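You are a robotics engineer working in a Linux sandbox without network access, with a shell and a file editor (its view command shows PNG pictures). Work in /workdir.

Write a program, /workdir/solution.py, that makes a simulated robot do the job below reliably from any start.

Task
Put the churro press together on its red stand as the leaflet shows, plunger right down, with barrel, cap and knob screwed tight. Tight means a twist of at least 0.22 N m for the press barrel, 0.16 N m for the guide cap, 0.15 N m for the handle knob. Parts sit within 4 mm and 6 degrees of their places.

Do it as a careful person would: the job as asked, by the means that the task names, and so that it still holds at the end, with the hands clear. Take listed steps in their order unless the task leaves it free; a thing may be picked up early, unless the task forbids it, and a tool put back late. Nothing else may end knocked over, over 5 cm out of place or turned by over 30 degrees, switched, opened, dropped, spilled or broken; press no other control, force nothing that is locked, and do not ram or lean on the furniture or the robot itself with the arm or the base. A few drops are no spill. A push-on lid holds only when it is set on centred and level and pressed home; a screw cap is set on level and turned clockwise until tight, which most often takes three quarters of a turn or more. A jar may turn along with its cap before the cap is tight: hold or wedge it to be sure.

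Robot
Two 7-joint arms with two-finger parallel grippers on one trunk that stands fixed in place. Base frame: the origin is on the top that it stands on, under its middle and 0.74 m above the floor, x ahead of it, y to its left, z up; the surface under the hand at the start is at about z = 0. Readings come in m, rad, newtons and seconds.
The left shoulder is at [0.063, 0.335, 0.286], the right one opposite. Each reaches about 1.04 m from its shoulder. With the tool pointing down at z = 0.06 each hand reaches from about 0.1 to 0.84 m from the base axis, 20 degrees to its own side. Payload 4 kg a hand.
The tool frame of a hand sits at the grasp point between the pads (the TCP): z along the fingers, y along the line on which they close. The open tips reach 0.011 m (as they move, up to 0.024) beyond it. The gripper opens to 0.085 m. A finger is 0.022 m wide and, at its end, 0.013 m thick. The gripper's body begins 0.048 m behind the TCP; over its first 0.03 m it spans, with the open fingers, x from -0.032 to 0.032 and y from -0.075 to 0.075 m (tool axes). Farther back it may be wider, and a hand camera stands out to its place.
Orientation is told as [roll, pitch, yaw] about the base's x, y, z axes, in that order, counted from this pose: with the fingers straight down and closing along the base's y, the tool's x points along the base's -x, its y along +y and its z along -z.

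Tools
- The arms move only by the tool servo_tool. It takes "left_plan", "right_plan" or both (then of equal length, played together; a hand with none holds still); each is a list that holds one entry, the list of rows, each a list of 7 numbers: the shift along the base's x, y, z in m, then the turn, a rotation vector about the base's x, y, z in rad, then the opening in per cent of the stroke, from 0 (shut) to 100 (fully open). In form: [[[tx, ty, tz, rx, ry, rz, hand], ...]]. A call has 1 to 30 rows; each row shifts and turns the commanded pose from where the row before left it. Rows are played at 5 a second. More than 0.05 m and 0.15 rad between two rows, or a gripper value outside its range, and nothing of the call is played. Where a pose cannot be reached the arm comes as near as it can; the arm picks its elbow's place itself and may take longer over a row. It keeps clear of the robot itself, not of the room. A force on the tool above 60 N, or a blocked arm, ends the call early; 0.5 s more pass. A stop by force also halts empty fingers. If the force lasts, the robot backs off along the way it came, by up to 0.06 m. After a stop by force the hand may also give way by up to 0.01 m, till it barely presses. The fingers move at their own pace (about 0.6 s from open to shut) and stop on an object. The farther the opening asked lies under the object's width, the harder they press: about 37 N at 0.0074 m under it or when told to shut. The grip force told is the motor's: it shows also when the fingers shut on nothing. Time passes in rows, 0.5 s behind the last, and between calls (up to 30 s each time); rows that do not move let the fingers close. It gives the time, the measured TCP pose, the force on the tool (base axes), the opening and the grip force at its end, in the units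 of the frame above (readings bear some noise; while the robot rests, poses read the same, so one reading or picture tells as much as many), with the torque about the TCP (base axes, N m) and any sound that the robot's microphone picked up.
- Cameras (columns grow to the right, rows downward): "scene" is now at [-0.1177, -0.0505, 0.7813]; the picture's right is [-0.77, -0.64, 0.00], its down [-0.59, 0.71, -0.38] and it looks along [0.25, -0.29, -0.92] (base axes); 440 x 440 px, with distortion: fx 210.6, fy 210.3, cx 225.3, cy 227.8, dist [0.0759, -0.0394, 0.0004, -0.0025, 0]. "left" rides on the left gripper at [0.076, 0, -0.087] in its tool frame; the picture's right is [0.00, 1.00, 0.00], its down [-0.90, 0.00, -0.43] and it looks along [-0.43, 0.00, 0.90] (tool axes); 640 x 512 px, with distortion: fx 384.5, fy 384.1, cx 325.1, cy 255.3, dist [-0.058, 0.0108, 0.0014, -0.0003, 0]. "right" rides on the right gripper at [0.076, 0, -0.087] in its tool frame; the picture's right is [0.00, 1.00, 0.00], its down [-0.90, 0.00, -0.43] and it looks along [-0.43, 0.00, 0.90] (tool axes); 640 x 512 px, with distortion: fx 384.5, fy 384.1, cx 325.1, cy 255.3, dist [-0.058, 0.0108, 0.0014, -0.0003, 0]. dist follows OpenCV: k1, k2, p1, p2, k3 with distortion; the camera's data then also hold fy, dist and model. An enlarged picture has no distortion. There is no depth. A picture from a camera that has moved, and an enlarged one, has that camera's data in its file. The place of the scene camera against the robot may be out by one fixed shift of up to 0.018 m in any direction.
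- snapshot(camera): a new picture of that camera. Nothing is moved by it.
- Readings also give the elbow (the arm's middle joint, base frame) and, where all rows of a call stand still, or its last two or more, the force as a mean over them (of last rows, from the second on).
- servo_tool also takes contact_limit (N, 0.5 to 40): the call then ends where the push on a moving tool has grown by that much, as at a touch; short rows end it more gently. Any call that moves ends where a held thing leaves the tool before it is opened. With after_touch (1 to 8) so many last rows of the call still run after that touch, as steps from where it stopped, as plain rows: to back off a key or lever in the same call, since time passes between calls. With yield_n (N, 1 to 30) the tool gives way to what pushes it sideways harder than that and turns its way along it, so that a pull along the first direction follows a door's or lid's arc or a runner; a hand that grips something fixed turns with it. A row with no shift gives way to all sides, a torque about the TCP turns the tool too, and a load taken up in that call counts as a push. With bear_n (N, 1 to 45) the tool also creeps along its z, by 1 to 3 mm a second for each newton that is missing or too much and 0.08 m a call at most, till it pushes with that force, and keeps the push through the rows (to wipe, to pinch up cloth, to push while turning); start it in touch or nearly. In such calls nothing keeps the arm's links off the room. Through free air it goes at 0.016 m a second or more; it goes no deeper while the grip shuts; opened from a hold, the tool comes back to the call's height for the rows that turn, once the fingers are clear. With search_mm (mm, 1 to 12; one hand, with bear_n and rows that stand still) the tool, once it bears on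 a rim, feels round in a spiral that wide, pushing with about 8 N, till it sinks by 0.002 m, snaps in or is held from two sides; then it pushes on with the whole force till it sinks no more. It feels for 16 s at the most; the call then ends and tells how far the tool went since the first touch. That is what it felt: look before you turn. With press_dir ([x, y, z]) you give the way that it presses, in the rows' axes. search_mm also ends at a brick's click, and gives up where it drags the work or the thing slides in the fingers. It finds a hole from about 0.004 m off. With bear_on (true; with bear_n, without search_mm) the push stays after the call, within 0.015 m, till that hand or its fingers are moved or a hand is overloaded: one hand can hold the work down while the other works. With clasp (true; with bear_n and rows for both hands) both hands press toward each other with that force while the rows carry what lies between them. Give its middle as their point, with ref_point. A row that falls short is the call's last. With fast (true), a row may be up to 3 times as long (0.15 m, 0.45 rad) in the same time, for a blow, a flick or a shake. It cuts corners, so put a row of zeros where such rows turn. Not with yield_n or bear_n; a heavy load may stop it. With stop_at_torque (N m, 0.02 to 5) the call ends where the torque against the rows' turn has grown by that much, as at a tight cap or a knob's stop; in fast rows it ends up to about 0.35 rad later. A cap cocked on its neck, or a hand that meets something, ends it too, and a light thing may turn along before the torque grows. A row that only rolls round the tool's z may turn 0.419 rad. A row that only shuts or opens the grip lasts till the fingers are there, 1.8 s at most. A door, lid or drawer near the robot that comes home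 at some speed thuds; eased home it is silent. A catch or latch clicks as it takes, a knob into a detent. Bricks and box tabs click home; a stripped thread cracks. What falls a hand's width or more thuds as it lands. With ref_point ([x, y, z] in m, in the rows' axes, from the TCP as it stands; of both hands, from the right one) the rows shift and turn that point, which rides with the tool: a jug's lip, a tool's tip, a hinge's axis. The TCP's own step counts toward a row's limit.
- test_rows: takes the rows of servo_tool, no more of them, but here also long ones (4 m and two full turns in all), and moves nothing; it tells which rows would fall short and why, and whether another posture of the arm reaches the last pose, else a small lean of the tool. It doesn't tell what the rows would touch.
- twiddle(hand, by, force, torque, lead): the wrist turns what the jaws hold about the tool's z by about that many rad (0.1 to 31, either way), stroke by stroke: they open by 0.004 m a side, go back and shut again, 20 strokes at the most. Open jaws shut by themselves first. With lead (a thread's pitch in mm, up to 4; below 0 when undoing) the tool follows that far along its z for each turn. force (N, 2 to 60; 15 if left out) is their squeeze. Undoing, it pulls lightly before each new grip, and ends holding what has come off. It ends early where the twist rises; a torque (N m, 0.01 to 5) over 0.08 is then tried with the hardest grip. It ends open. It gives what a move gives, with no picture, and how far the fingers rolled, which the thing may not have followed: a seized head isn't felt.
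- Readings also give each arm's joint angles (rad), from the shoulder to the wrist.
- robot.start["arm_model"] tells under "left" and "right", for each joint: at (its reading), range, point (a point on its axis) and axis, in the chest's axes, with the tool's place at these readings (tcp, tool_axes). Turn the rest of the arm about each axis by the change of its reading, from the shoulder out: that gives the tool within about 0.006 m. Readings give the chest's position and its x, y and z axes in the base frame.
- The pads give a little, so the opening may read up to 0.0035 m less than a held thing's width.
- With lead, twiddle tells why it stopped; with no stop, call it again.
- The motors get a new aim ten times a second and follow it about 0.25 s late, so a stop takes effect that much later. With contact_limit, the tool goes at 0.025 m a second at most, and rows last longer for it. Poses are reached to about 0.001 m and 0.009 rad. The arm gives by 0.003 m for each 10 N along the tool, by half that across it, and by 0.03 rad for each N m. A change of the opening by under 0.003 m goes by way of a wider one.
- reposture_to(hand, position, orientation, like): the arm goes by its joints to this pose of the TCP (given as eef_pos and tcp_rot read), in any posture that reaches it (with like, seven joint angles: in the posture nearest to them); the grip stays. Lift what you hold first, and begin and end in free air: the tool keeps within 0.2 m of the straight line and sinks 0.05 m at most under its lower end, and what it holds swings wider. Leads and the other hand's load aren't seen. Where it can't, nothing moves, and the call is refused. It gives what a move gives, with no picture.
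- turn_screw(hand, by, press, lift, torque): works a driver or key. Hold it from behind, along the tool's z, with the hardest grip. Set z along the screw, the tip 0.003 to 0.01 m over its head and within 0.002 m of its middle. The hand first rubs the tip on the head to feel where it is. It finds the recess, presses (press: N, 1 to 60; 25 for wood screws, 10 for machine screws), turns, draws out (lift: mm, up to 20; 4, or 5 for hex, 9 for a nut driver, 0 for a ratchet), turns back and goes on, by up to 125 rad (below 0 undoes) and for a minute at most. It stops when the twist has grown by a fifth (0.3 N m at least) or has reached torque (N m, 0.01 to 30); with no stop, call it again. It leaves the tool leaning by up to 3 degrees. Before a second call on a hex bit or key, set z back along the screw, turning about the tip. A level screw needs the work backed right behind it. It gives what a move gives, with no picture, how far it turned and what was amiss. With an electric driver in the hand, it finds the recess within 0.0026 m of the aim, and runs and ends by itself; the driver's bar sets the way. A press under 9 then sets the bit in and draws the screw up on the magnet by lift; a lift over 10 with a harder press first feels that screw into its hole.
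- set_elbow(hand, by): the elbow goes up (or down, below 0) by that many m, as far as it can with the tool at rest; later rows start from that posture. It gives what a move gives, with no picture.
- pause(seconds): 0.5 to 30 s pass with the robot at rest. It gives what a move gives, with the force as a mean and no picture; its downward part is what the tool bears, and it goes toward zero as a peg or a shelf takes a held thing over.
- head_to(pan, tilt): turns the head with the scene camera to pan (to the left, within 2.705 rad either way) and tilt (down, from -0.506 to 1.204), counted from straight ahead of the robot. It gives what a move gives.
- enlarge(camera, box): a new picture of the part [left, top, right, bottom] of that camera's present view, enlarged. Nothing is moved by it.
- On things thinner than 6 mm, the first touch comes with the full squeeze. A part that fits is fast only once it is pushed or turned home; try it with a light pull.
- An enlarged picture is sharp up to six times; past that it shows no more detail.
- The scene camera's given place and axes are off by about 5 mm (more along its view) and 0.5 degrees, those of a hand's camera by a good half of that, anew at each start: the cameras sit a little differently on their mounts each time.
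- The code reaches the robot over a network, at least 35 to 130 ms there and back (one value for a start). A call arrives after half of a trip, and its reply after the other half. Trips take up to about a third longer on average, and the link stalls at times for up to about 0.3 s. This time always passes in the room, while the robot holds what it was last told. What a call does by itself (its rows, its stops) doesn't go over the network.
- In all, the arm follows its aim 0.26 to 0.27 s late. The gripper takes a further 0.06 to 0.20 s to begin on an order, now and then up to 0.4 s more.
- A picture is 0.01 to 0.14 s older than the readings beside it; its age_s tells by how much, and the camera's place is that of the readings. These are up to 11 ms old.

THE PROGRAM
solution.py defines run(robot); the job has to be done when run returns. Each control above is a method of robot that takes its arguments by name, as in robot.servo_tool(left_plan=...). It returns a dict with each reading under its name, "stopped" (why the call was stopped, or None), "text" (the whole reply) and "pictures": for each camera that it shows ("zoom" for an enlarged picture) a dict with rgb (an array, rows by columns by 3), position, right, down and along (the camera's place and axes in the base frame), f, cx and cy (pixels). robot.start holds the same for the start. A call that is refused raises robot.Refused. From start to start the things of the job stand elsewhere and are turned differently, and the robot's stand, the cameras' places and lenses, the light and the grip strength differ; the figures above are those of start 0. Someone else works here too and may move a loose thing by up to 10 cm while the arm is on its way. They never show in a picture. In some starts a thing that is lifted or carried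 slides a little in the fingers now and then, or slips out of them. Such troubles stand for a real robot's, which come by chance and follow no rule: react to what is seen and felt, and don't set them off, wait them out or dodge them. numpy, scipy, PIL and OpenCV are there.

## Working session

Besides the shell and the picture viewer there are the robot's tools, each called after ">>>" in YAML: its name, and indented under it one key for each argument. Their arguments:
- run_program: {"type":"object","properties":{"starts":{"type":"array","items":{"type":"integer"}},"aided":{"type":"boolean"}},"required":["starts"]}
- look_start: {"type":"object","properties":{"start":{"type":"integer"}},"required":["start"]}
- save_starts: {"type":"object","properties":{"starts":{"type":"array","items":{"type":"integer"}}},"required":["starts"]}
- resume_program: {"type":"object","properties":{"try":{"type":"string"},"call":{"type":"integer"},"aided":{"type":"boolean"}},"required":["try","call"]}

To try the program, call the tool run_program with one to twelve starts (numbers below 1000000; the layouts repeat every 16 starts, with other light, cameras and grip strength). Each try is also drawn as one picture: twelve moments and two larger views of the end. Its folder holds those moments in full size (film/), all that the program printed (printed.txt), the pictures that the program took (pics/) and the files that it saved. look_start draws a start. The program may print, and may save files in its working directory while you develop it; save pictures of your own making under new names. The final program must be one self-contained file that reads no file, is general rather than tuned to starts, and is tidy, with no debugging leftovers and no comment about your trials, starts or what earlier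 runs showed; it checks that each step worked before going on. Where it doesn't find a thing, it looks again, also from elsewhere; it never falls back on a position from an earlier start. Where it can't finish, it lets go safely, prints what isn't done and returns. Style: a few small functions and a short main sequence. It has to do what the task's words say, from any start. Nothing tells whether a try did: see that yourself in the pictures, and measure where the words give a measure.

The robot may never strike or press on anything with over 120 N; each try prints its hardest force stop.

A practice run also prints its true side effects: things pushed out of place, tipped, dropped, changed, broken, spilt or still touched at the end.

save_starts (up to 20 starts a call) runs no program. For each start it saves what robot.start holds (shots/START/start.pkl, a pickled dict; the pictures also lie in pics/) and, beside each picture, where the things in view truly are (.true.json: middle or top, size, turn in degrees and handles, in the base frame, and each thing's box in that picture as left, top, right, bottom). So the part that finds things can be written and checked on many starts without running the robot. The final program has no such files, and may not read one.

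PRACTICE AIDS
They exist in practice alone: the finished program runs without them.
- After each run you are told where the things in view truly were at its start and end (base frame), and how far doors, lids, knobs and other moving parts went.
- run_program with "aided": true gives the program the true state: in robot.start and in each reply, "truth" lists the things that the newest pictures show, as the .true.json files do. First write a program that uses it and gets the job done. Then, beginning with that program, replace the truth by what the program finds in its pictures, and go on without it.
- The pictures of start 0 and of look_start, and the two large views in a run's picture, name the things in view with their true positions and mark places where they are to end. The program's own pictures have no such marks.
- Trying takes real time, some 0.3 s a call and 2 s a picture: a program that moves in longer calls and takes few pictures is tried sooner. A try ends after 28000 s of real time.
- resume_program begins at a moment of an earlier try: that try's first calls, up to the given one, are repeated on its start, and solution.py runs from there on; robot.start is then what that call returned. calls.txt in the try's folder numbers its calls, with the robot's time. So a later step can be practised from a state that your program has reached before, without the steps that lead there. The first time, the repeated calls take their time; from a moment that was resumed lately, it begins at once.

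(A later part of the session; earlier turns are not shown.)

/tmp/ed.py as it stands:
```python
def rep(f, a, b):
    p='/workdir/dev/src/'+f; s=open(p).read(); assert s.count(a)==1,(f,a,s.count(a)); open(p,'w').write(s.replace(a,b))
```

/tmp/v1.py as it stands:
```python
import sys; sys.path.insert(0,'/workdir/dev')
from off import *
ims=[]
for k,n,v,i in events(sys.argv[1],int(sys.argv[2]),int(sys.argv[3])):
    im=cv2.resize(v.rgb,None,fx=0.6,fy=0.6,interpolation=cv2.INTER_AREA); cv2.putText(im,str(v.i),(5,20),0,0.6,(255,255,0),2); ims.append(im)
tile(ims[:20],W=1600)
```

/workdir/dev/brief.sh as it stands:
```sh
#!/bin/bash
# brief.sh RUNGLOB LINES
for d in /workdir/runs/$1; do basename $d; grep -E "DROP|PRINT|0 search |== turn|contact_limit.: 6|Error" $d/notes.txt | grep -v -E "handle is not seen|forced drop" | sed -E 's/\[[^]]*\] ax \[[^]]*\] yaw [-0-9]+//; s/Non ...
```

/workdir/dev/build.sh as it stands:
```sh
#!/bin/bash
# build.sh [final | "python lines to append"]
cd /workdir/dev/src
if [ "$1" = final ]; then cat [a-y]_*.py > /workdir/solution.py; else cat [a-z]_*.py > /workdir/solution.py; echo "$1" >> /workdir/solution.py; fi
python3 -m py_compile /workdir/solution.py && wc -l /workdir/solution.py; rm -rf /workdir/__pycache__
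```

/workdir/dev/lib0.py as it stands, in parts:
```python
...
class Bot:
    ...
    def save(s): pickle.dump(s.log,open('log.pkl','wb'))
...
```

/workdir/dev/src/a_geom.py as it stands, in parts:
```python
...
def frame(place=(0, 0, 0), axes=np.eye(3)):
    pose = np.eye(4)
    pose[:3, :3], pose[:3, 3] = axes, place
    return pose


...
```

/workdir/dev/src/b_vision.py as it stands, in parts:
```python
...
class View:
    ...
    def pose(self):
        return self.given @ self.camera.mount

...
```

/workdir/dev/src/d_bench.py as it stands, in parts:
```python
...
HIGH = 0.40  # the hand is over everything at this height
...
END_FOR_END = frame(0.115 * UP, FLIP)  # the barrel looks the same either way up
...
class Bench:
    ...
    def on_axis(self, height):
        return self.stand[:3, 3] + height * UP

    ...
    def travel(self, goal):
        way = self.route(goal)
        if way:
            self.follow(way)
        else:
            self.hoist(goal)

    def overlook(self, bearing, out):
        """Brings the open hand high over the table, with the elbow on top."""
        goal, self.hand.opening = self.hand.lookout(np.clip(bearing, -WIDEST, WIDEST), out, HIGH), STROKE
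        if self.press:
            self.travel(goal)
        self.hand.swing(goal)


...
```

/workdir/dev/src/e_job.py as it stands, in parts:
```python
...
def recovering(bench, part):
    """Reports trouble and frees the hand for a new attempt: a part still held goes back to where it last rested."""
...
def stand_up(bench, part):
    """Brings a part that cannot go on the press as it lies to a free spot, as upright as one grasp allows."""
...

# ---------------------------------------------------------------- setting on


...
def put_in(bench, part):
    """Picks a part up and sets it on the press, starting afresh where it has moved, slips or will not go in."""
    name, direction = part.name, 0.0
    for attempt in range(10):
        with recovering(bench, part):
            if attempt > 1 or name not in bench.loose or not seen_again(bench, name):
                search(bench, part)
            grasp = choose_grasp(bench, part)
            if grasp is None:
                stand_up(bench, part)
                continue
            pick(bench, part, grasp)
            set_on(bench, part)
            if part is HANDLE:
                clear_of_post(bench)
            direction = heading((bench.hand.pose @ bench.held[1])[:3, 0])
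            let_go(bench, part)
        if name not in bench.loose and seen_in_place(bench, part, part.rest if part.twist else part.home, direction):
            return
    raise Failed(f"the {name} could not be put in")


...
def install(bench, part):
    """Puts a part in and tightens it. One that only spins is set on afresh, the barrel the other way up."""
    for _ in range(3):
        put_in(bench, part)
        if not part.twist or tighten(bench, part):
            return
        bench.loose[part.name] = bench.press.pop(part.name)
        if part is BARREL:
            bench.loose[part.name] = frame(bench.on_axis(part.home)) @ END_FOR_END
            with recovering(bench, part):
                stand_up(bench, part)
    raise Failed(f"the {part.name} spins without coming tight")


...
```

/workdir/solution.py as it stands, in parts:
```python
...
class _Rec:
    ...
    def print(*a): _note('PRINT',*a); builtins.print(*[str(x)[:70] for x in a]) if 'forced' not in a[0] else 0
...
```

View /tmp/m.png

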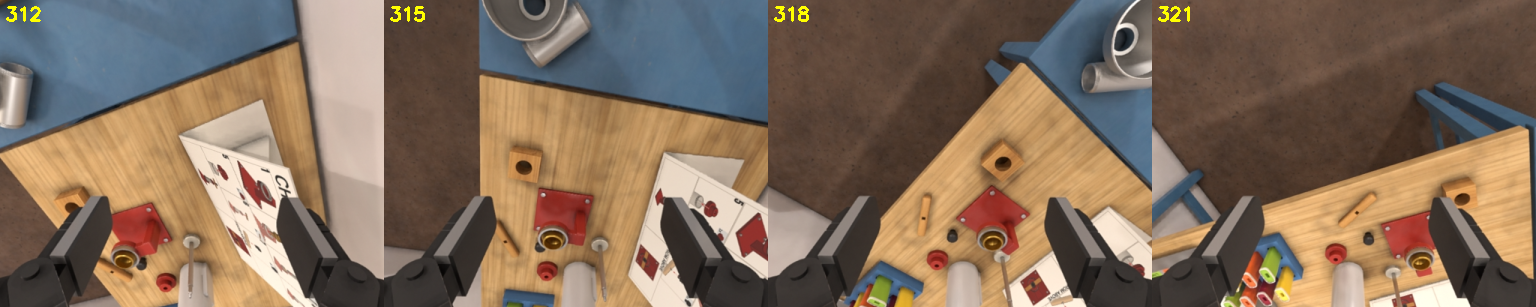

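```bash
cd /workdir; for r in 026 027 028 029 037; do for d in runs/${r}_*; do grep -E "PRINT|0 search " $d/notes.txt | sed -E 's/\[[^]]*\] ax \[[^]]*\] yaw [-0-9]+//; s/None//; s/a move was stopped: stopped//; s/\(right hand\)//; s/the held thing left the tool.*/LEFT/; s/^ *([0-9]+) +[0-9.]+/\1/; s/, so the.*//; s/PRINT//; s/mid.*//' | cut -c1-70 | head -6 | tr '\n' '|' | sed "s/^/$(basename $d) /; s/$/\n/"; done; done
```

```text
026_start124 42  nozzle: the hand touched something on its way down to the nozzle|94  barrel:  in row 6 : LEFT|134 search barrel  tilt 0 |
026_start126 78  barrel:  in row 6 : LEFT|120 search barrel  tilt 0 |
026_start127 156  plunger:  in row 6 : LEFT|196 search plunger  tilt 0 |212  plunger:  in row 10 : LEFT|254 search plunger  tilt 0 |
026_start128 43  nozzle: the fingers are 0 mm apart|168  plunger:  in row 8 : the force on the tool passed its limit at 62|216 search plunger  tilt 0 |
026_start129 201  plunger: the right hand does not reach [ 0.163 -0.562  0.36 ]|244 search plunger  tilt 0 |290  cap: the fingers are 0 mm apart|384  handle:  in row 6 : LEFT|426 search handle  tilt 0 |486  knob:  in row 9 : LEFT|
026_start131 86  barrel:  in row 6 : LEFT|125 search barrel  tilt 0 |317  handle:  in row 12 : LEFT|358 search handle  tilt 0 |
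026_start132 186  cap: the hand touched something on its way down to the cap|
026_start134 197  cap: the fingers are 0 mm apart|
026_start135 310  knob:  in row 9 : LEFT|352 search knob  tilt 0 |
027_start137 264  handle: the fingers are 0 mm apart|
027_start139 42  nozzle: the fingers are 0 mm apart|59  nozzle:  in row 6 : LEFT|100 search nozzle  tilt 0 |115  nozzle:  in row 14 : LEFT|156 search nozzle  tilt 7 |317  cap:  in row 6 : LEFT|
027_start142 47  nozzle:  in row 6 : LEFT|85 search nozzle  tilt 0 |
027_start143 199  cap: the fingers are 0 mm apart|
027_start145 188  cap: the hand touched something on its way down to the cap|
028_start150 206  cap:  in row 6 : LEFT|247 search cap  tilt 0 |
028_start151 87  barrel:  in row 8 : LEFT|129 search barrel  tilt 0 |378  knob: the fingers are 0 mm apart|
028_start152 83  barrel:  in row 6 : LEFT|126 search barrel  tilt 0 |260  cap:  in row 11 : LEFT|303 search cap  tilt 0 |
028_start153 48  nozzle:  in row 6 : LEFT|89 search nozzle  tilt 49 |100  nozzle:  in row 23 : LEFT|141 search nozzle  tilt 63 |191 search nozzle  tilt 0 |306  plunger:  in row 13 : LEFT|
028_start156 159  plunger:  in row 1 : LEFT|201 search plunger  tilt 97 |201  plunger: there is no room to grip the plunger|264 search plunger  tilt 97 |264  plunger: there is no room to grip the plunger|297 search plunger  tilt 94 |
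028_start157 46  nozzle: the fingers are 0 mm apart|
028_start158 202  cap:  in row 1 : LEFT|243 search cap  tilt 0 |331  handle:  in row 6 : LEFT|373 search handle  tilt 0 |
028_start159 305  knob:  in row 6 : LEFT|347 search knob  tilt 0 |
037_start196 151  plunger: the fingers are 6 mm apart|191 search plunger  tilt 0 |
037_start199 189  cap: the fingers are 0 mm apart|286  handle:  in row 6 : LEFT|330 search handle  tilt 0 |
```

```bash
cd /workdir; grep -H -A2 "REFUSED" runs/0[23]*/notes.txt | cut -c1-250 | head -40; echo; grep -l "out of reach" runs/0[23]*/notes.txt | wc -l; grep -H "out of reach" runs/02[6-9]*/notes.txt runs/03[0-7]*/notes.txt | cut -c1-270 | head -20
```

```text
runs/038_start210/notes.txt: 626 1332.0 REFUSED reposture_to it found no way there; nothing moved
runs/038_start210/notes.txt- 629 1345.5    . servo_tool {}  [ 207.8 -297.6  260.3] F [0.7, 0.1, 0.0] w 0.0726  ["right hand out of reach, approached as far as the arm can: row 5 (row 5: the arm would meet the robot's body; short by 0.009 m and 0.0 ra
runs/038_start210/notes.txt- 630 1346.3    . servo_tool {}  [ 207.8 -297.5  260.8] F [0.3, -0.8, -0.5] w 0.0726  ["right hand out of reach, approached as far as the arm can: row 1 (row 1: the arm would meet the robot's body; short by 0.018 m and 0.0 
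--
runs/038_start210/notes.txt: 723 1599.0 REFUSED reposture_to it found no way there; nothing moved
runs/038_start210/notes.txt- 726 1612.6    . servo_tool {}  [ 206.8 -297.3  289.1] F [-0.2, -0.2, 0.0] w 0.072  ["right hand out of reach, approached as far as the arm can: row 5 (row 5: the arm would meet the robot's body; short by 0.008 m and 0.0 r
runs/038_start210/notes.txt- 726 1612.6 PRINT barrel: a move was stopped: stopped in row 6 (right hand): the arm was blocked (forearm on something outside); the commanded pose is now the measured one

7
runs/027_start136/notes.txt:  37   92.0    . servo_tool {}  [  54.4 -226.9  134.3] F [-0.6, -0.5, 0.1] w 0.0633  ["right hand out of reach, approached as far as the arm can: row 14 (row 14: the arm would meet the robot's body; short by 0.004 m and 0.017 rad)"]
runs/028_start152/notes.txt:  37   91.9    . servo_tool {}  [  56.7 -227.7  133.1] F [-0.9, 1.3, 0.2] w 0.0632  ["right hand out of reach, approached as far as the arm can: row 14 (row 14: the arm would meet the robot's body; short by 0.003 m and 0.017 rad)"]
runs/033_start184/notes.txt:  37   91.2    . servo_tool {}  [  56.3 -227.7  133.9] F [-0.5, -0.3, 0.2] w 0.0631  ["right hand out of reach, approached as far as the arm can: row 14 (row 14: the arm would meet the robot's body; short by 0.004 m and 0.017 rad)"]
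```

```bash
cd /workdir/dev; OMP_NUM_THREADS=1 timeout 300 python3 /tmp/v1.py 038_start214 752 762; cp /tmp/m.png /tmp/m1.png; OMP_NUM_THREADS=1 timeout 300 python3 /tmp/v1.py 038_start213 476 492;  python3 -c "
from PIL import Image
a,b=Image.open('/tmp/m1.png'),Image.open('/tmp/m.png'); m=Image.new('RGB',(max(a.width,b.width),a.height+b.height)); m.paste(a,(0,0)); m.paste(b,(0,a.height)); m.save('/tmp/m.png')"
```

```text
(no output)
```

View /tmp/m.png

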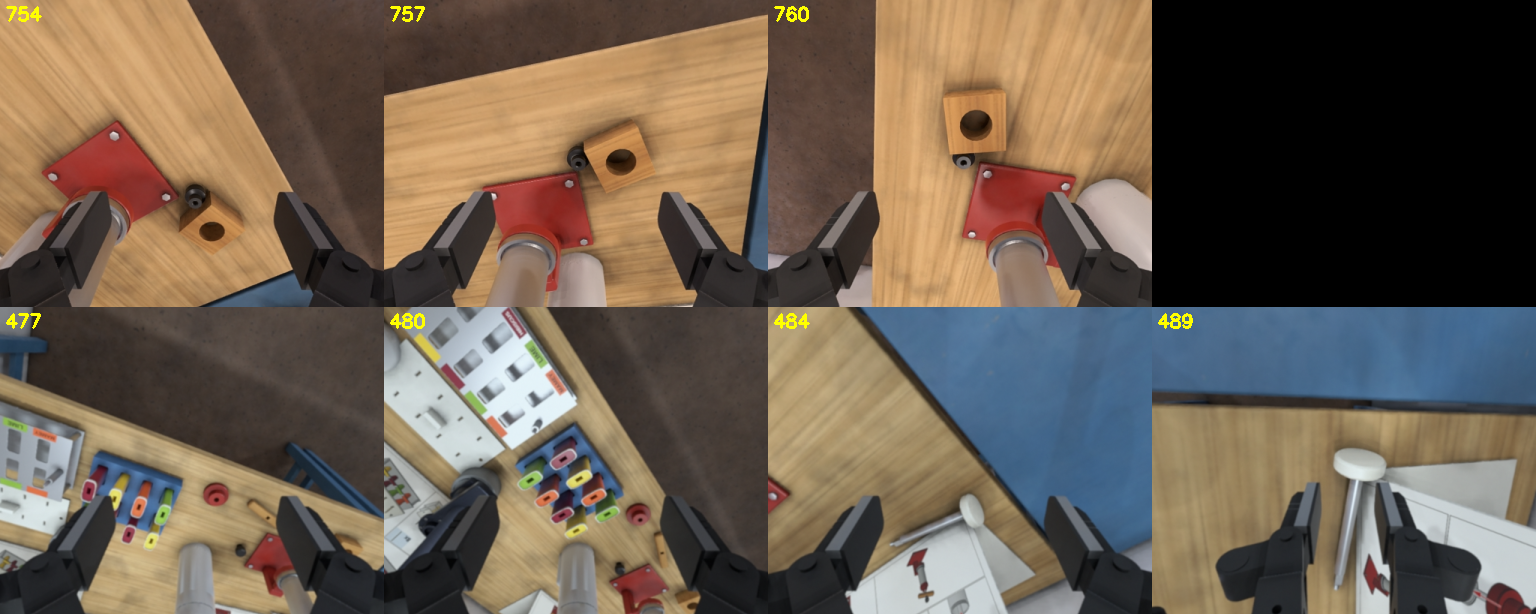

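```bash
cd /tmp; cat ed.py; cat > e1.py <<'E'
from ed import rep
rep('d_bench.py','''        if self.press:
            self.travel(goal)
''','''        if self.press and self.hand.pose[2, 3] < HIGH - 0.01:
            self.travel(goal)
''')
rep('e_job.py','''            bench.loose[part.name] = frame(bench.on_axis(part.home)) @ END_FOR_END
            with recovering(bench, part):
                stand_up(bench, part)
''','''            with recovering(bench, part):
                turn_over(bench, part)
''')
rep('e_job.py','''# ---------------------------------------------------------------- setting on
''','''def turn_over(bench, part):
    """Lifts the barrel off the press onto a free spot, then lays it down with its foot known to be the other end."""
    bench.loose[part.name] = frame(bench.on_axis(part.home))
    stand_up(bench, part)
    bench.loose[part.name] = bench.last_rest @ END_FOR_END
    stand_up(bench, part)


# ---------------------------------------------------------------- setting on
''')
E
python3 e1.py; cd /workdir; dev/build.sh "DROPS=('barrel',); TOPPLE=True; WRONG_END=True; UPTO=1"
```

```text
def rep(f, a, b):
    p='/workdir/dev/src/'+f; s=open(p).read(); assert s.count(a)==1,(f,a,s.count(a)); open(p,'w').write(s.replace(a,b))
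1621 /workdir/solution.py
```

>>> run_program:
  starts: [216,217,218,219,222,231]

```text
start 216: the program ran to its end; ended at 1183 s after 494 calls; force stops 0; side effects: none; picture: runs/039_start216/film.png
truly, at the start (base frame, m): star nozzle middle [0.051, -0.233, 0.025], turned 135.0 degrees; plunger middle [0.116, -0.112, 0.083], turned -20.0 degrees; cross handle middle [0.344, -0.31, 0.01], turned 65.0 degrees; press barrel middle [0.188, -0.481, 0.058], turned 155.0 degrees; guide cap middle [0.298, -0.1, 0.015], turned -178.0 degrees; handle knob middle [0.217, -0.13, 0.015], turned -138.0 degrees; lime mould middle [0.288, 0.067, 0.053], turned 90.0 degrees; nozzle rest middle [0.298, -0.44, 0.017], turned 90.0 degrees; mamey mould middle [0.288, 0.119, 0.053], turned 90.0 degrees; hopper middle [0.293, -0.74, 0.048], turned 90.0 degrees; pineapple mould middle [0.288, 0.171, 0.053], turned 90.0 degrees; pineapple mould middle [0.208, 0.067, 0.053], turned 90.0 degrees; hibiscus mould middle [0.208, 0.119, 0.053], turned 90.0 degrees; hibiscus mould middle [0.288, 0.223, 0.053], turned 90.0 degrees
truly, at the end (base frame, m): star nozzle middle [0.208, -0.3, 0.082], turned 107.0 degrees; plunger middle [0.116, -0.112, 0.083], turned -20.0 degrees; cross handle middle [0.344, -0.31, 0.01], turned 65.0 degrees; press barrel middle [0.208, -0.3, 0.148], turned -29.0 degrees; guide cap middle [0.298, -0.1, 0.015], turned -178.0 degrees; handle knob middle [0.217, -0.13, 0.015], turned -138.0 degrees; nozzle rest middle [0.298, -0.44, 0.017], turned 90.0 degrees; hibiscus mould middle [0.288, 0.223, 0.053], turned 90.0 degrees; pineapple mould middle [0.288, 0.171, 0.053], turned 90.0 degrees; lime mould middle [0.208,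 0.223, 0.053], turned 90.0 degrees; mamey mould middle [0.288, 0.119, 0.053], turned 90.0 degrees; leaflet middle [-0.139, -0.338, 0.133], turned 101.0 degrees; mamey mould middle [0.208, 0.171, 0.053], turned 90.0 degrees
not done: the handle is not seen right down and across the stand

start 217: the program ran to its end; ended at 1045 s after 464 calls; force stops 0; side effects: none; picture: runs/039_start217/film.png
truly, at the start (base frame, m): star nozzle middle [0.098, -0.636, 0.025], turned 85.0 degrees; plunger middle [0.167, -0.326, 0.083], turned -69.0 degrees; cross handle middle [0.288, -0.61, 0.01], turned 13.0 degrees; press barrel middle [0.12, -0.734, 0.058], turned 157.0 degrees; guide cap middle [0.283, -0.448, 0.015], turned -38.0 degrees; pineapple mould middle [0.238, -0.079, 0.053], turned 90.0 degrees; hibiscus mould middle [0.238, -0.027, 0.053], turned 90.0 degrees; mamey mould middle [0.238, -0.131, 0.053], turned 90.0 degrees; lime mould middle [0.238, -0.183, 0.053], turned 90.0 degrees; nozzle rest middle [0.248, -0.69, 0.017], turned 90.0 degrees; mamey mould middle [0.158, -0.079, 0.053], turned 90.0 degrees; hopper middle [0.243, -0.99, 0.048], turned 90.0 degrees; lime mould middle [0.158, -0.027, 0.053], turned 90.0 degrees; hibiscus mould middle [0.158, -0.131, 0.053], turned 90.0 degrees; pineapple mould middle [0.158, -0.183, 0.053], turned 90.0 degrees; mould holder middle [0.198, -0.105, 0.016], turned 90.0 degrees
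truly, at the end (base frame, m): star nozzle middle [0.158, -0.55, 0.082], turned 93.0 degrees; plunger middle [0.167, -0.326, 0.083], turned -69.0 degrees; cross handle middle [0.288, -0.61, 0.01], turned 13.0 degrees; press barrel middle [0.158, -0.55, 0.147], turned -26.0 degrees; guide cap middle [0.283, -0.448, 0.015], turned -38.0 degrees; handle knob middle [0.124, -0.396, 0.015], turned -101.0 degrees; nozzle rest middle [0.248, -0.69, 0.017], turned 90.0 degrees; leaflet middle [-0.143, -0.468, 0.133], turned 102.0 degrees
not done: the handle is not seen right down and across the stand

start 218: the program ran to its end; ended at 409 s after 197 calls; force stops 0; side effects: none; picture: runs/039_start218/film.png
truly, at the start (base frame, m): star nozzle middle [0.338, -0.323, 0.025], turned -159.0 degrees; plunger middle [0.052, -0.217, 0.083], turned -37.0 degrees; cross handle middle [0.277, -0.035, 0.01], turned 9.0 degrees; guide cap middle [0.338, -0.18, 0.015], turned 46.0 degrees; handle knob middle [0.236, -0.103, 0.015], turned 86.0 degrees; nozzle rest middle [0.298, -0.44, 0.017], turned 90.0 degrees; lime mould middle [0.288, 0.067, 0.053], turned 90.0 degrees; hopper middle [0.293, -0.74, 0.048], turned 90.0 degrees; mamey mould middle [0.288, 0.119, 0.053], turned 90.0 degrees; pineapple mould middle [0.288, 0.171, 0.053], turned 90.0 degrees; pineapple mould middle [0.208, 0.067, 0.053], turned 90.0 degrees; hibiscus mould middle [0.208, 0.119, 0.053], turned 90.0 degrees; hibiscus mould middle [0.288, 0.223, 0.053], turned 90.0 degrees
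truly, at the end (base frame, m): star nozzle middle [0.208, -0.3, 0.082], turned -150.0 degrees; plunger middle [0.052, -0.217, 0.083], turned -37.0 degrees; cross handle middle [0.277, -0.035, 0.01], turned 9.0 degrees; press barrel middle [0.208, -0.3, 0.147], turned 15.0 degrees; guide cap middle [0.338, -0.18, 0.015], turned 46.0 degrees; handle knob middle [0.236, -0.103, 0.015], turned 86.0 degrees; nozzle rest middle [0.298, -0.44, 0.017], turned 90.0 degrees; hibiscus mould middle [0.288, 0.223, 0.053], turned 90.0 degrees; pineapple mould middle [0.288, 0.171, 0.053], turned 90.0 degrees; lime mould middle [0.208, 0.223, 0.053], turned 90.0 degrees; mamey mould middle [0.288, 0.119, 0.053], turned 90.0 degrees; leaflet middle [-0.132, -0.357, 0.133], turned 85.0 degrees; mamey mould middle [0.208, 0.171, 0.053], turned 90.0 degrees
not done: the handle is not seen right down and across the stand

start 219: the program ran to its end; ended at 756 s after 329 calls; force stops 0; side effects: none; picture: runs/039_start219/film.png
truly, at the start (base frame, m): star nozzle middle [0.267, -0.798, 0.025], turned 87.0 degrees; plunger middle [-0.01, -0.41, 0.083], turned 52.0 degrees; cross handle middle [0.313, -0.532, 0.01], turned 85.0 degrees; press barrel middle [0.049, -0.689, 0.058], turned 35.0 degrees; guide cap middle [0.21, -0.289, 0.015], turned -166.0 degrees; handle knob middle [0.257, -0.479, 0.015], turned 27.0 degrees; nozzle rest middle [0.248, -0.69, 0.017], turned 90.0 degrees; hibiscus mould middle [0.238, -0.027, 0.053], turned 90.0 degrees; pineapple mould middle [0.238, -0.079, 0.053], turned 90.0 degrees; mamey mould middle [0.238, -0.131, 0.053], turned 90.0 degrees; lime mould middle [0.238, -0.183, 0.053], turned 90.0 degrees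; lime mould middle [0.158, -0.027, 0.053], turned 90.0 degrees; mamey mould middle [0.158, -0.079, 0.053], turned 90.0 degrees
truly, at the end (base frame, m): star nozzle middle [0.159, -0.55, 0.082], turned 88.0 degrees; plunger middle [-0.01, -0.41, 0.083], turned 52.0 degrees; cross handle middle [0.313, -0.532, 0.01], turned 85.0 degrees; press barrel middle [-0.224, -1.041, 0.027], turned 39.0 degrees; guide cap middle [0.21, -0.289, 0.015], turned -166.0 degrees; handle knob middle [0.257, -0.479, 0.015], turned 27.0 degrees; hopper middle [0.243, -0.99, 0.048], turned 90.0 degrees; nozzle rest middle [0.252, -0.69, 0.017], turned 90.0 degrees
barrel: a move was stopped: stopped in row 15 (right hand): the held t
not done: barrel, plunger, cap, handle, knob (the barrel is nowhere to

start 222: the program ran to its end; ended at 439 s after 199 calls; force stops 0; side effects: none; picture: runs/039_start222/film.png
truly, at the start (base frame, m): star nozzle middle [0.069, -0.229, 0.025], turned 107.0 degrees; plunger middle [0.083, -0.099, 0.083], turned 18.0 degrees; cross handle middle [0.354, -0.312, 0.01], turned 106.0 degrees; press barrel middle [0.103, -0.496, 0.058], turned 124.0 degrees; guide cap middle [0.305, -0.178, 0.015], turned -85.0 degrees; handle knob middle [0.218, -0.144, 0.015], turned -166.0 degrees; nozzle rest middle [0.298, -0.44, 0.017], turned 90.0 degrees; hopper middle [0.293, -0.74, 0.048], turned 90.0 degrees; lime mould middle [0.288, 0.067, 0.053], turned 90.0 degrees; mamey mould middle [0.288, 0.119, 0.053], turned 90.0 degrees; pineapple mould middle [0.288, 0.171, 0.053], turned 90.0 degrees; pineapple mould middle [0.208, 0.067, 0.053], turned 90.0 degrees; hibiscus mould middle [0.208, 0.119, 0.053], turned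 90.0 degrees
truly, at the end (base frame, m): star nozzle middle [0.208, -0.301, 0.082], turned 62.0 degrees; plunger middle [0.083, -0.099, 0.083], turned 18.0 degrees; cross handle middle [0.354, -0.312, 0.01], turned 106.0 degrees; press barrel middle [0.208, -0.3, 0.147], turned 18.0 degrees; guide cap middle [0.305, -0.178, 0.015], turned -85.0 degrees; handle knob middle [0.218, -0.144, 0.015], turned -166.0 degrees; nozzle rest middle [0.298, -0.44, 0.017], turned 90.0 degrees; hibiscus mould middle [0.288, 0.223, 0.053], turned 90.0 degrees; pineapple mould middle [0.288, 0.171, 0.053], turned 90.0 degrees; lime mould middle [0.208, 0.223, 0.053], turned 90.0 degrees; mamey mould middle [0.288, 0.119, 0.053], turned 90.0 degrees; mamey mould middle [0.208, 0.171, 0.053], turned 90.0 degrees
not done: the handle is not seen right down and across the stand

start 231: the program ran to its end; ended at 1176 s after 511 calls; force stops 0; side effects: none; picture: runs/039_start231/film.png
truly, at the start (base frame, m): star nozzle middle [0.179, -0.159, 0.025], turned 98.0 degrees; plunger middle [0.064, -0.225, 0.083], turned -61.0 degrees; cross handle middle [0.313, -0.236, 0.01], turned 79.0 degrees; press barrel middle [0.181, -0.391, 0.058], turned 90.0 degrees; guide cap middle [0.3, -0.107, 0.015], turned 140.0 degrees; handle knob middle [0.091, -0.149, 0.015], turned -157.0 degrees; lime mould middle [0.288, 0.117, 0.053], turned 90.0 degrees; nozzle rest middle [0.298, -0.39, 0.017], turned 90.0 degrees; mamey mould middle [0.288, 0.169, 0.053], turned 90.0 degrees; hopper middle [0.293, -0.69, 0.048], turned 90.0 degrees; pineapple mould middle [0.288, 0.221, 0.053], turned 90.0 degrees; pineapple mould middle [0.208, 0.117, 0.053], turned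 90.0 degrees
truly, at the end (base frame, m): star nozzle middle [0.208, -0.25, 0.082], turned 69.0 degrees; plunger middle [0.064, -0.225, 0.083], turned -61.0 degrees; cross handle middle [0.313, -0.236, 0.01], turned 79.0 degrees; press barrel middle [0.208, -0.25, 0.147], turned -58.0 degrees; guide cap middle [0.3, -0.107, 0.015], turned 140.0 degrees; handle knob middle [0.091, -0.149, 0.015], turned -157.0 degrees; hibiscus mould middle [0.288, 0.273, 0.053], turned 90.0 degrees; nozzle rest middle [0.327, -0.39, 0.017], turned 118.0 degrees; pineapple mould middle [0.288, 0.221, 0.053], turned 90.0 degrees; mamey mould middle [0.288, 0.169, 0.053], turned 90.0 degrees; lime mould middle [0.208, 0.273, 0.053], turned 90.0 degrees; mamey mould middle [0.208, 0.221, 0.053], turned 90.0 degrees; lime mould middle [0.288, 0.117, 0.053], turned 90.0 degrees; leaflet middle [-0.131, -0.322, 0.133], turned 94.0 degrees; hibiscus mould middle [0.208, 0.169, 0.053], turned 90.0 degrees; mould holder middle [0.248, 0.195, 0.016], turned 90.0 degrees
not done: the handle is not seen right down and across the stand
```

```bash
cd /workdir; tail -2 solution.py; dev/brief.sh '039_*' 16
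```

```text
    _run2(robot)
DROPS=('barrel',); TOPPLE=True; WRONG_END=True; UPTO=1
039_start216
79 DROP barrel [0.188, -0.4817, 0.1964] 0.0
122 search barrel  tilt 90 mid [ 206. -518.   27.] 
122 == turn barrel from tilt 90 slant 0 to  tilt 90 end slant 0 cpu 55
173 search barrel  tilt 90 mid [ 217. -551.   27.] 
173 == turn barrel from tilt 90 slant 45 to  tilt 0 end slant 45 cpu 79
224 search barrel  tilt 0 mid [ 358. -540.   57.] 
311 == turn barrel from tilt 0 slant 0 to  tilt 0 end slant 0 cpu 105
328 == turn barrel from tilt 180 slant 60 to  tilt 90 end slant 30 cpu 142
382 search barrel  tilt 90 mid [139. -41.  27.] 
382 == turn barrel from tilt 90 slant 55 to  tilt 0 end slant 35 cpu 167
433 search barrel  tilt 0 mid [ 359. -540.   57.] 
039_start217
82 DROP barrel [0.1201, -0.7356, 0.2253] 0.0
125 search barrel  tilt 90 mid [ 130. -767.   27.] 
125 == turn barrel from tilt 90 slant 25 to  tilt 0 end slant 65 cpu 55
176 search barrel  tilt 0 mid [  69. -732.   57.] 
272 == turn barrel from tilt 0 slant 0 to  tilt 0 end slant 0 cpu 88
293 == turn barrel from tilt 180 slant 45 to  tilt 90 end slant 45 cpu 88
344 search barrel  tilt 90 mid [ 304. -339.   27.] 
344 == turn barrel from tilt 90 slant 35 to  tilt 0 end slant 55 cpu 109
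396 search barrel  tilt 0 mid [  68. -731.   57.] 
039_start218
83 DROP barrel [0.0892, -0.4371, 0.1555] 0.0535
128 search barrel  tilt 0 mid [  88. -435.   57.] 
039_start219
85 DROP barrel [0.0501, -0.6895, 0.196] 0.0001
130 search barrel  tilt 90 mid [  52. -732.   27.] 
130 == turn barrel from tilt 90 slant 20 to  tilt 0 end slant 70 cpu 55
178 search barrel  tilt 0 mid [   7. -703.   57.] 
191 PRINT barrel:  in row 15 : LEFT
333 PRINT not done: barrel, plunger, cap, handle, knob (the barrel is nowhere to be seen)
039_start222
85 DROP barrel [0.1022, -0.4992, 0.1377] 0.054
133 search barrel  tilt 0 mid [ 104. -498.   57.] 
039_start231
83 DROP barrel [0.1825, -0.3909, 0.197] 0.0
126 search barrel  tilt 90 mid [ 146. -506.   27.] 
126 == turn barrel from tilt 90 slant 20 to  tilt 90 end slant 20 cpu 65
179 search barrel  tilt 90 mid [212.   2.  27.] 
179 == turn barrel from tilt 90 slant 45 to  tilt 0 end slant 45 cpu 87
229 search barrel  tilt 0 mid [208.  -7.  57.] 
316 == turn barrel from tilt 0 slant 0 to  tilt 0 end slant 0 cpu 113
337 == turn barrel from tilt 180 slant 55 to  tilt 90 end slant 35 cpu 133
390 search barrel  tilt 90 mid [214.   3.  27.] 
390 == turn barrel from tilt 90 slant 45 to  tilt 0 end slant 45 cpu 163
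440 search barrel  tilt 0 mid [206.  -9.  57.] 
```

```bash
cd /workdir; grep -E " rest " runs/039_start231/notes.txt | cut -c1-150; grep -E "TOUCH|DROP|grabbed" runs/039_start231/notes.txt | cut -c1-170 | head -24; cd dev; OMP_NUM_THREADS=1 timeout 300 python3 /tmp/v1.py 039_start231 76 112; cp /tmp/m.png /tmp/m1.png; OMP_NUM_THREADS=1 timeout 300 python3 /tmp/v1.py 039_start219 246 262;  python3 -c "
from PIL import Image
a,b=Image.open('/tmp/m1.png'),Image.open('/tmp/m.png'); m=Image.new('RGB',(max(a.width,b.width),a.height+b.height)); m.paste(a,(0,0)); m.paste(b,(0,a.height)); m.save('/tmp/m.png')"
```

```text
  31   57.2 find rest 0.67 ('[ 297.2 -389.4    0. ] ax [0. 0.] yaw 0', 0)
  31   57.2 find rest 0.67 ('[ 297.2 -389.4    0. ] ax [0. 0.] yaw 0', 0)
  31   57.2 find rest 0.67 ('[ 297.  -389.4   -0. ] ax [0.3 0. ] yaw 0', 0)
 117    0.0 find rest 0.7 ('[ 326.4 -388.9    0. ] ax [0. 0.] yaw 28', 0)
  41   89.6 grabbed nozzle 0.0445
  59  112.0    . servo_tool {'contact_limit': 4}  [ 211.4 -249.   120.1] F [-0.6, -0.4, 0.4] w 0.0445  ['stopped in row 30 (right hand): TOUCH']
  79  137.1 grabbed barrel 0.0535
  83  146.2 DROP barrel [0.1825, -0.3909, 0.197] 0.0
 138  268.2 grabbed barrel 0.0532
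 145  295.1    . servo_tool {'contact_limit': 4}  [238.2 -23.3  30.8] F [-0.7, 1.4, 0.2] w 0.0532  ['stopped in row 8 (right hand): TOUCH']
 189  382.7 grabbed barrel 0.0531
 196  412.0    . servo_tool {'contact_limit': 4}  [210.6  -9.9  92.7] F [-0.8, 0.6, -0.3] w 0.0531  ['stopped in row 8 (right hand): TOUCH']
 239  496.8 grabbed barrel 0.054
 328  721.9 grabbed barrel 0.0534
 335  746.4    . servo_tool {'contact_limit': 4}  [206.9 -10.   94.5] F [0.1, 0.5, 0.4] w 0.0534  ['stopped in row 7 (right hand): TOUCH']
 347  789.5 grabbed barrel 0.0539
 356  815.7    . servo_tool {'contact_limit': 4}  [178.5   4.7  30.3] F [0.0, -0.2, 1.0] w 0.0539  ['stopped in row 7 (right hand): TOUCH']
 400  910.0 grabbed barrel 0.0526
 407  939.3    . servo_tool {'contact_limit': 4}  [209.9 -10.6  92.2] F [0.0, -0.1, 0.0] w 0.0526  ['stopped in row 8 (right hand): TOUCH']
 450 1021.9 grabbed barrel 0.0537
 464 1042.7    . servo_tool {'contact_limit': 4}  [ 208.  -249.9  194.8] F [0.5, 0.3, -2.8] w 0.0537  ['stopped in row 13 (right hand): TOUCH']
```

View /tmp/m.png

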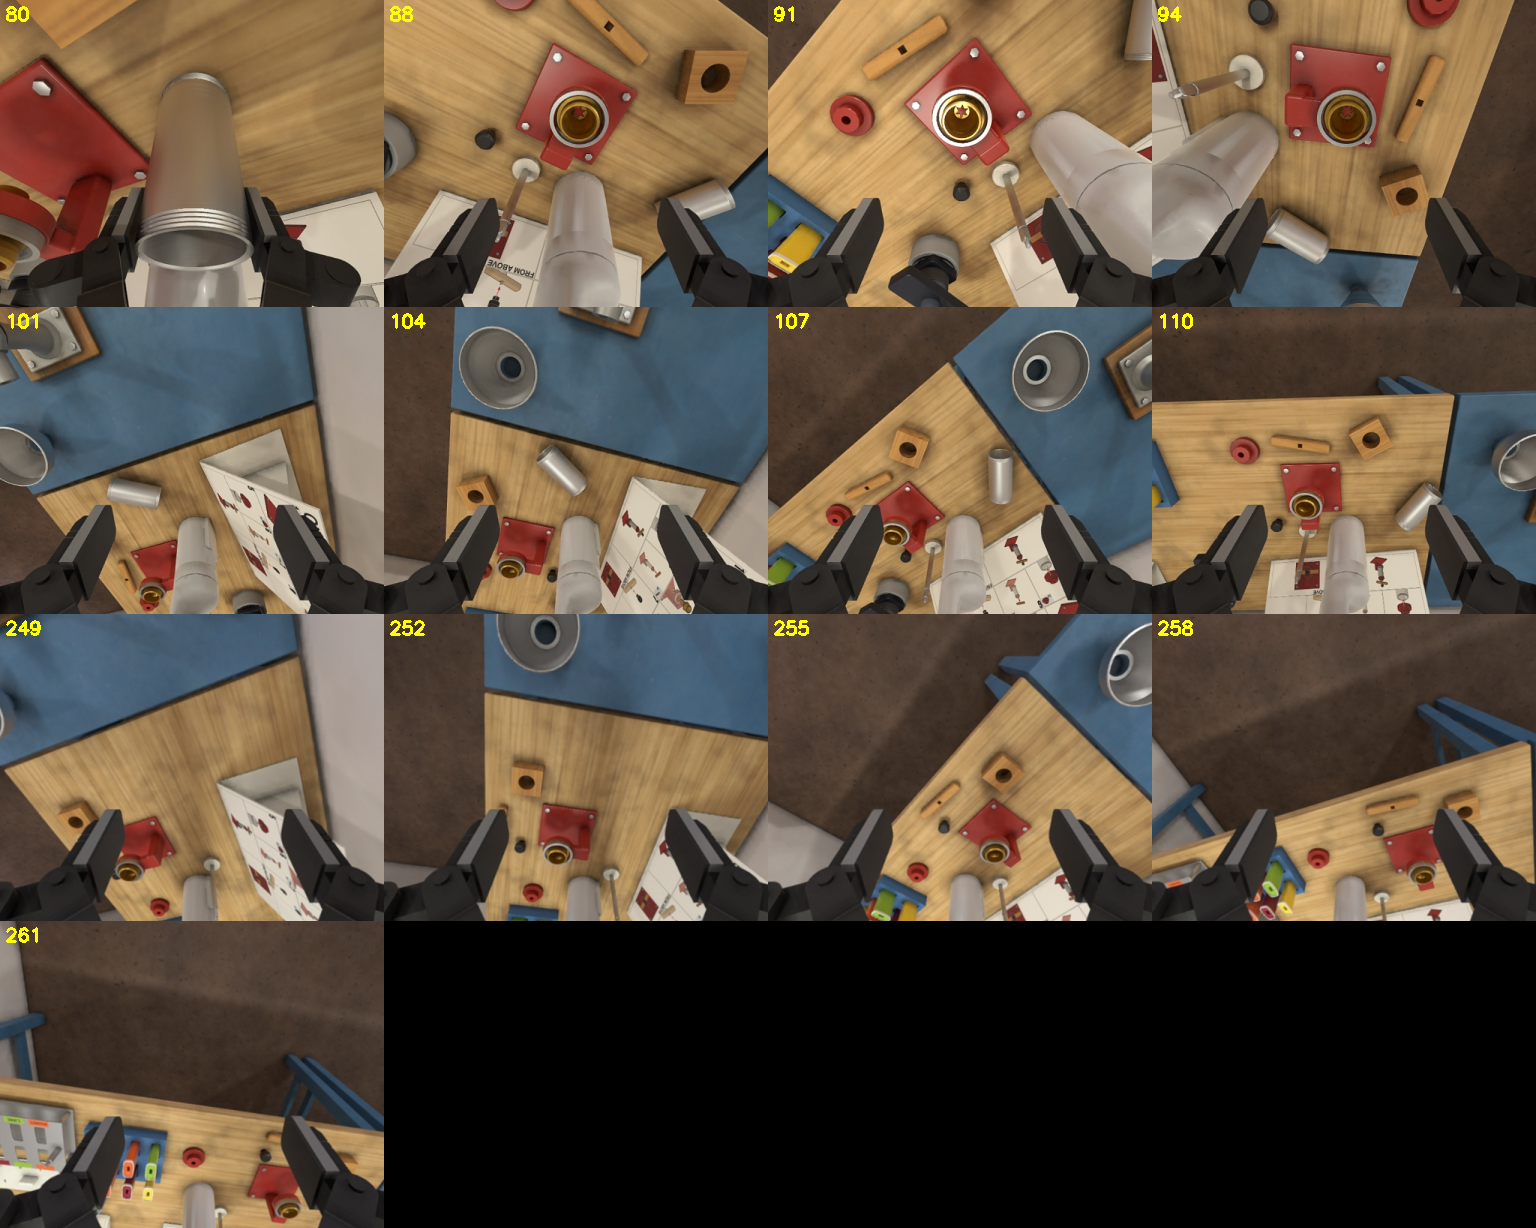

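```bash
cd /workdir; dev/build.sh final; cp solution.py dev/final_v1.py; md5sum solution.py
grep -n -i -E "open\(|pickle|truth|debug|start [0-9]|trial|layout|TODO|import (os|sys|time)|print\(" solution.py
awk 'length>120' solution.py | wc -l
python3 - <<'E'
import ast,re,collections
s=open('/workdir/solution.py').read(); t=ast.parse(s)
words=collections.Counter(re.findall(r'[A-Za-z_]\w*',s))
names=[n.name for n in ast.walk(t) if isinstance(n,(ast.FunctionDef,ast.ClassDef))]
names+=[x.id for n in t.body if isinstance(n,ast.Assign) for g in n.targets for x in ast.walk(g) if isinstance(x,ast.Name)]
names+=[a.asname or a.name for n in t.body if isinstance(n,(ast.Import,ast.ImportFrom)) for a in n.names]
print('unused:',[n for n in names if words[n]<2])
L=sorted(((n.end_lineno-n.lineno+1,n.name) for n in ast.walk(t) if isinstance(n,ast.FunctionDef)),reverse=True); print(len(L),L[:8])
for f in ast.walk(t):
    if isinstance(f,ast.FunctionDef):
        st={x.id for x in ast.walk(f) if isinstance(x,ast.Name) and isinstance(x.ctx,ast.Store)}|{a.arg for a in f.args.args}
        ld={x.id for x in ast.walk(f) if isinstance(x,ast.Name) and isinstance(x.ctx,ast.Load)}
        if st-ld-{'_','self'}: print(f.name,st-ld-{'_','self'})
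E
grep -n -B3 "^# -----" solution.py | head -40
```

```text
1486 /workdir/solution.py
7587c34d7aed9b0c49a1ae3034c3c3dd  solution.py
1173:        print(f"{part.name}: {trouble}")
1481:            print("not done: the handle is not seen right down and across the stand")
1483:        print(f"not done: {', '.join(part.name for part in to_do)} ({trouble})")
0
unused: ['run']
147 [(28, 'search'), (24, 'set_on'), (23, 'measure_stand'), (21, 'route'), (20, 'put_in'), (20, 'hand_shape'), (20, 'edge_equations'), (19, 'screw')]
26-    """A part is nowhere to be seen, so the job cannot go on."""
27-
28-
29:# ---------------------------------------------------------------- frames
--
83-    return np.arccos(np.clip(pose[2, 2], -1, 1))
84-
85-
86:# ---------------------------------------------------------------- shapes (sizes in mm)
--
263-    ]
264-
265-
266:# ---------------------------------------------------------------- pictures
--
375-        return likeness(np.median(sample(self.tint, self.project(points)[None])[0], axis=0), name)
376-
377-
378:# ---------------------------------------------------------------- fitting outlines to pictures
--
456-    return pose, np.array([part[3] for part in parts])
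457-
458-
459:# ---------------------------------------------------------------- finding things on the table
--
598-    inside = ndimage.distance_transform_edt(np.pad(np.any(table, axis=0), 1))[1:-1, 1:-1] > 5
599-    return grid[::3, ::3][inside[::3, ::3]]
600-
601:# ---------------------------------------------------------------- arms
--
752-        picture = self.call("snapshot", camera=self.side)["pictures"][self.side]
753-        return View(picture, self.pose, self.width, self.camera, fixed)
754-
755:# ---------------------------------------------------------------- the bench
--
860-        self.hand.swing(goal)
861-
862-
863:# ---------------------------------------------------------------- looking
--
```

```bash
cd /workdir; for f in c_arm d_bench e_job; do sed -i '1i\\' dev/src/$f.py; done; dev/build.sh final; cp solution.py dev/final_v1.py; md5sum solution.py; grep -n -B3 "^# -----" solution.py | grep -A3 -E "return grid\[::3|return View\(|return name in update" | cut -c1-90; tail -15 solution.py
```

```text
1489 /workdir/solution.py
445e8c49352bad0e889c548dad64088b  solution.py
599-    return grid[::3, ::3][inside[::3, ::3]]
600-
601-
602:# ---------------------------------------------------------------- arms
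--
754-        return View(picture, self.pose, self.width, self.camera, fixed)
755-
756-
757:# ---------------------------------------------------------------- the bench
--
987-    return name in update(bench, [bench.look()])
988-
989-
990:# ---------------------------------------------------------------- picking up

def run(robot):
    bench, to_do = Bench(robot), [NOZZLE, BARREL, PLUNGER, CAP, HANDLE, KNOB]
    try:
        survey(bench)
        while to_do:
            install(bench, to_do[0])
            to_do.pop(0)
        if not seen_in_place(bench, HANDLE, HANDLE.home, heading(bench.stand[:3, 1])):
            print("not done: the handle is not seen right down and across the stand")
    except (Failed, Lost, robot.Refused) as trouble:
        print(f"not done: {', '.join(part.name for part in to_do)} ({trouble})")
        for step in (withdraw_helper, lambda bench: to_do and free_hand(bench, to_do[0])):
            with contextlib.suppress(Failed, robot.Refused):
                step(bench)
```

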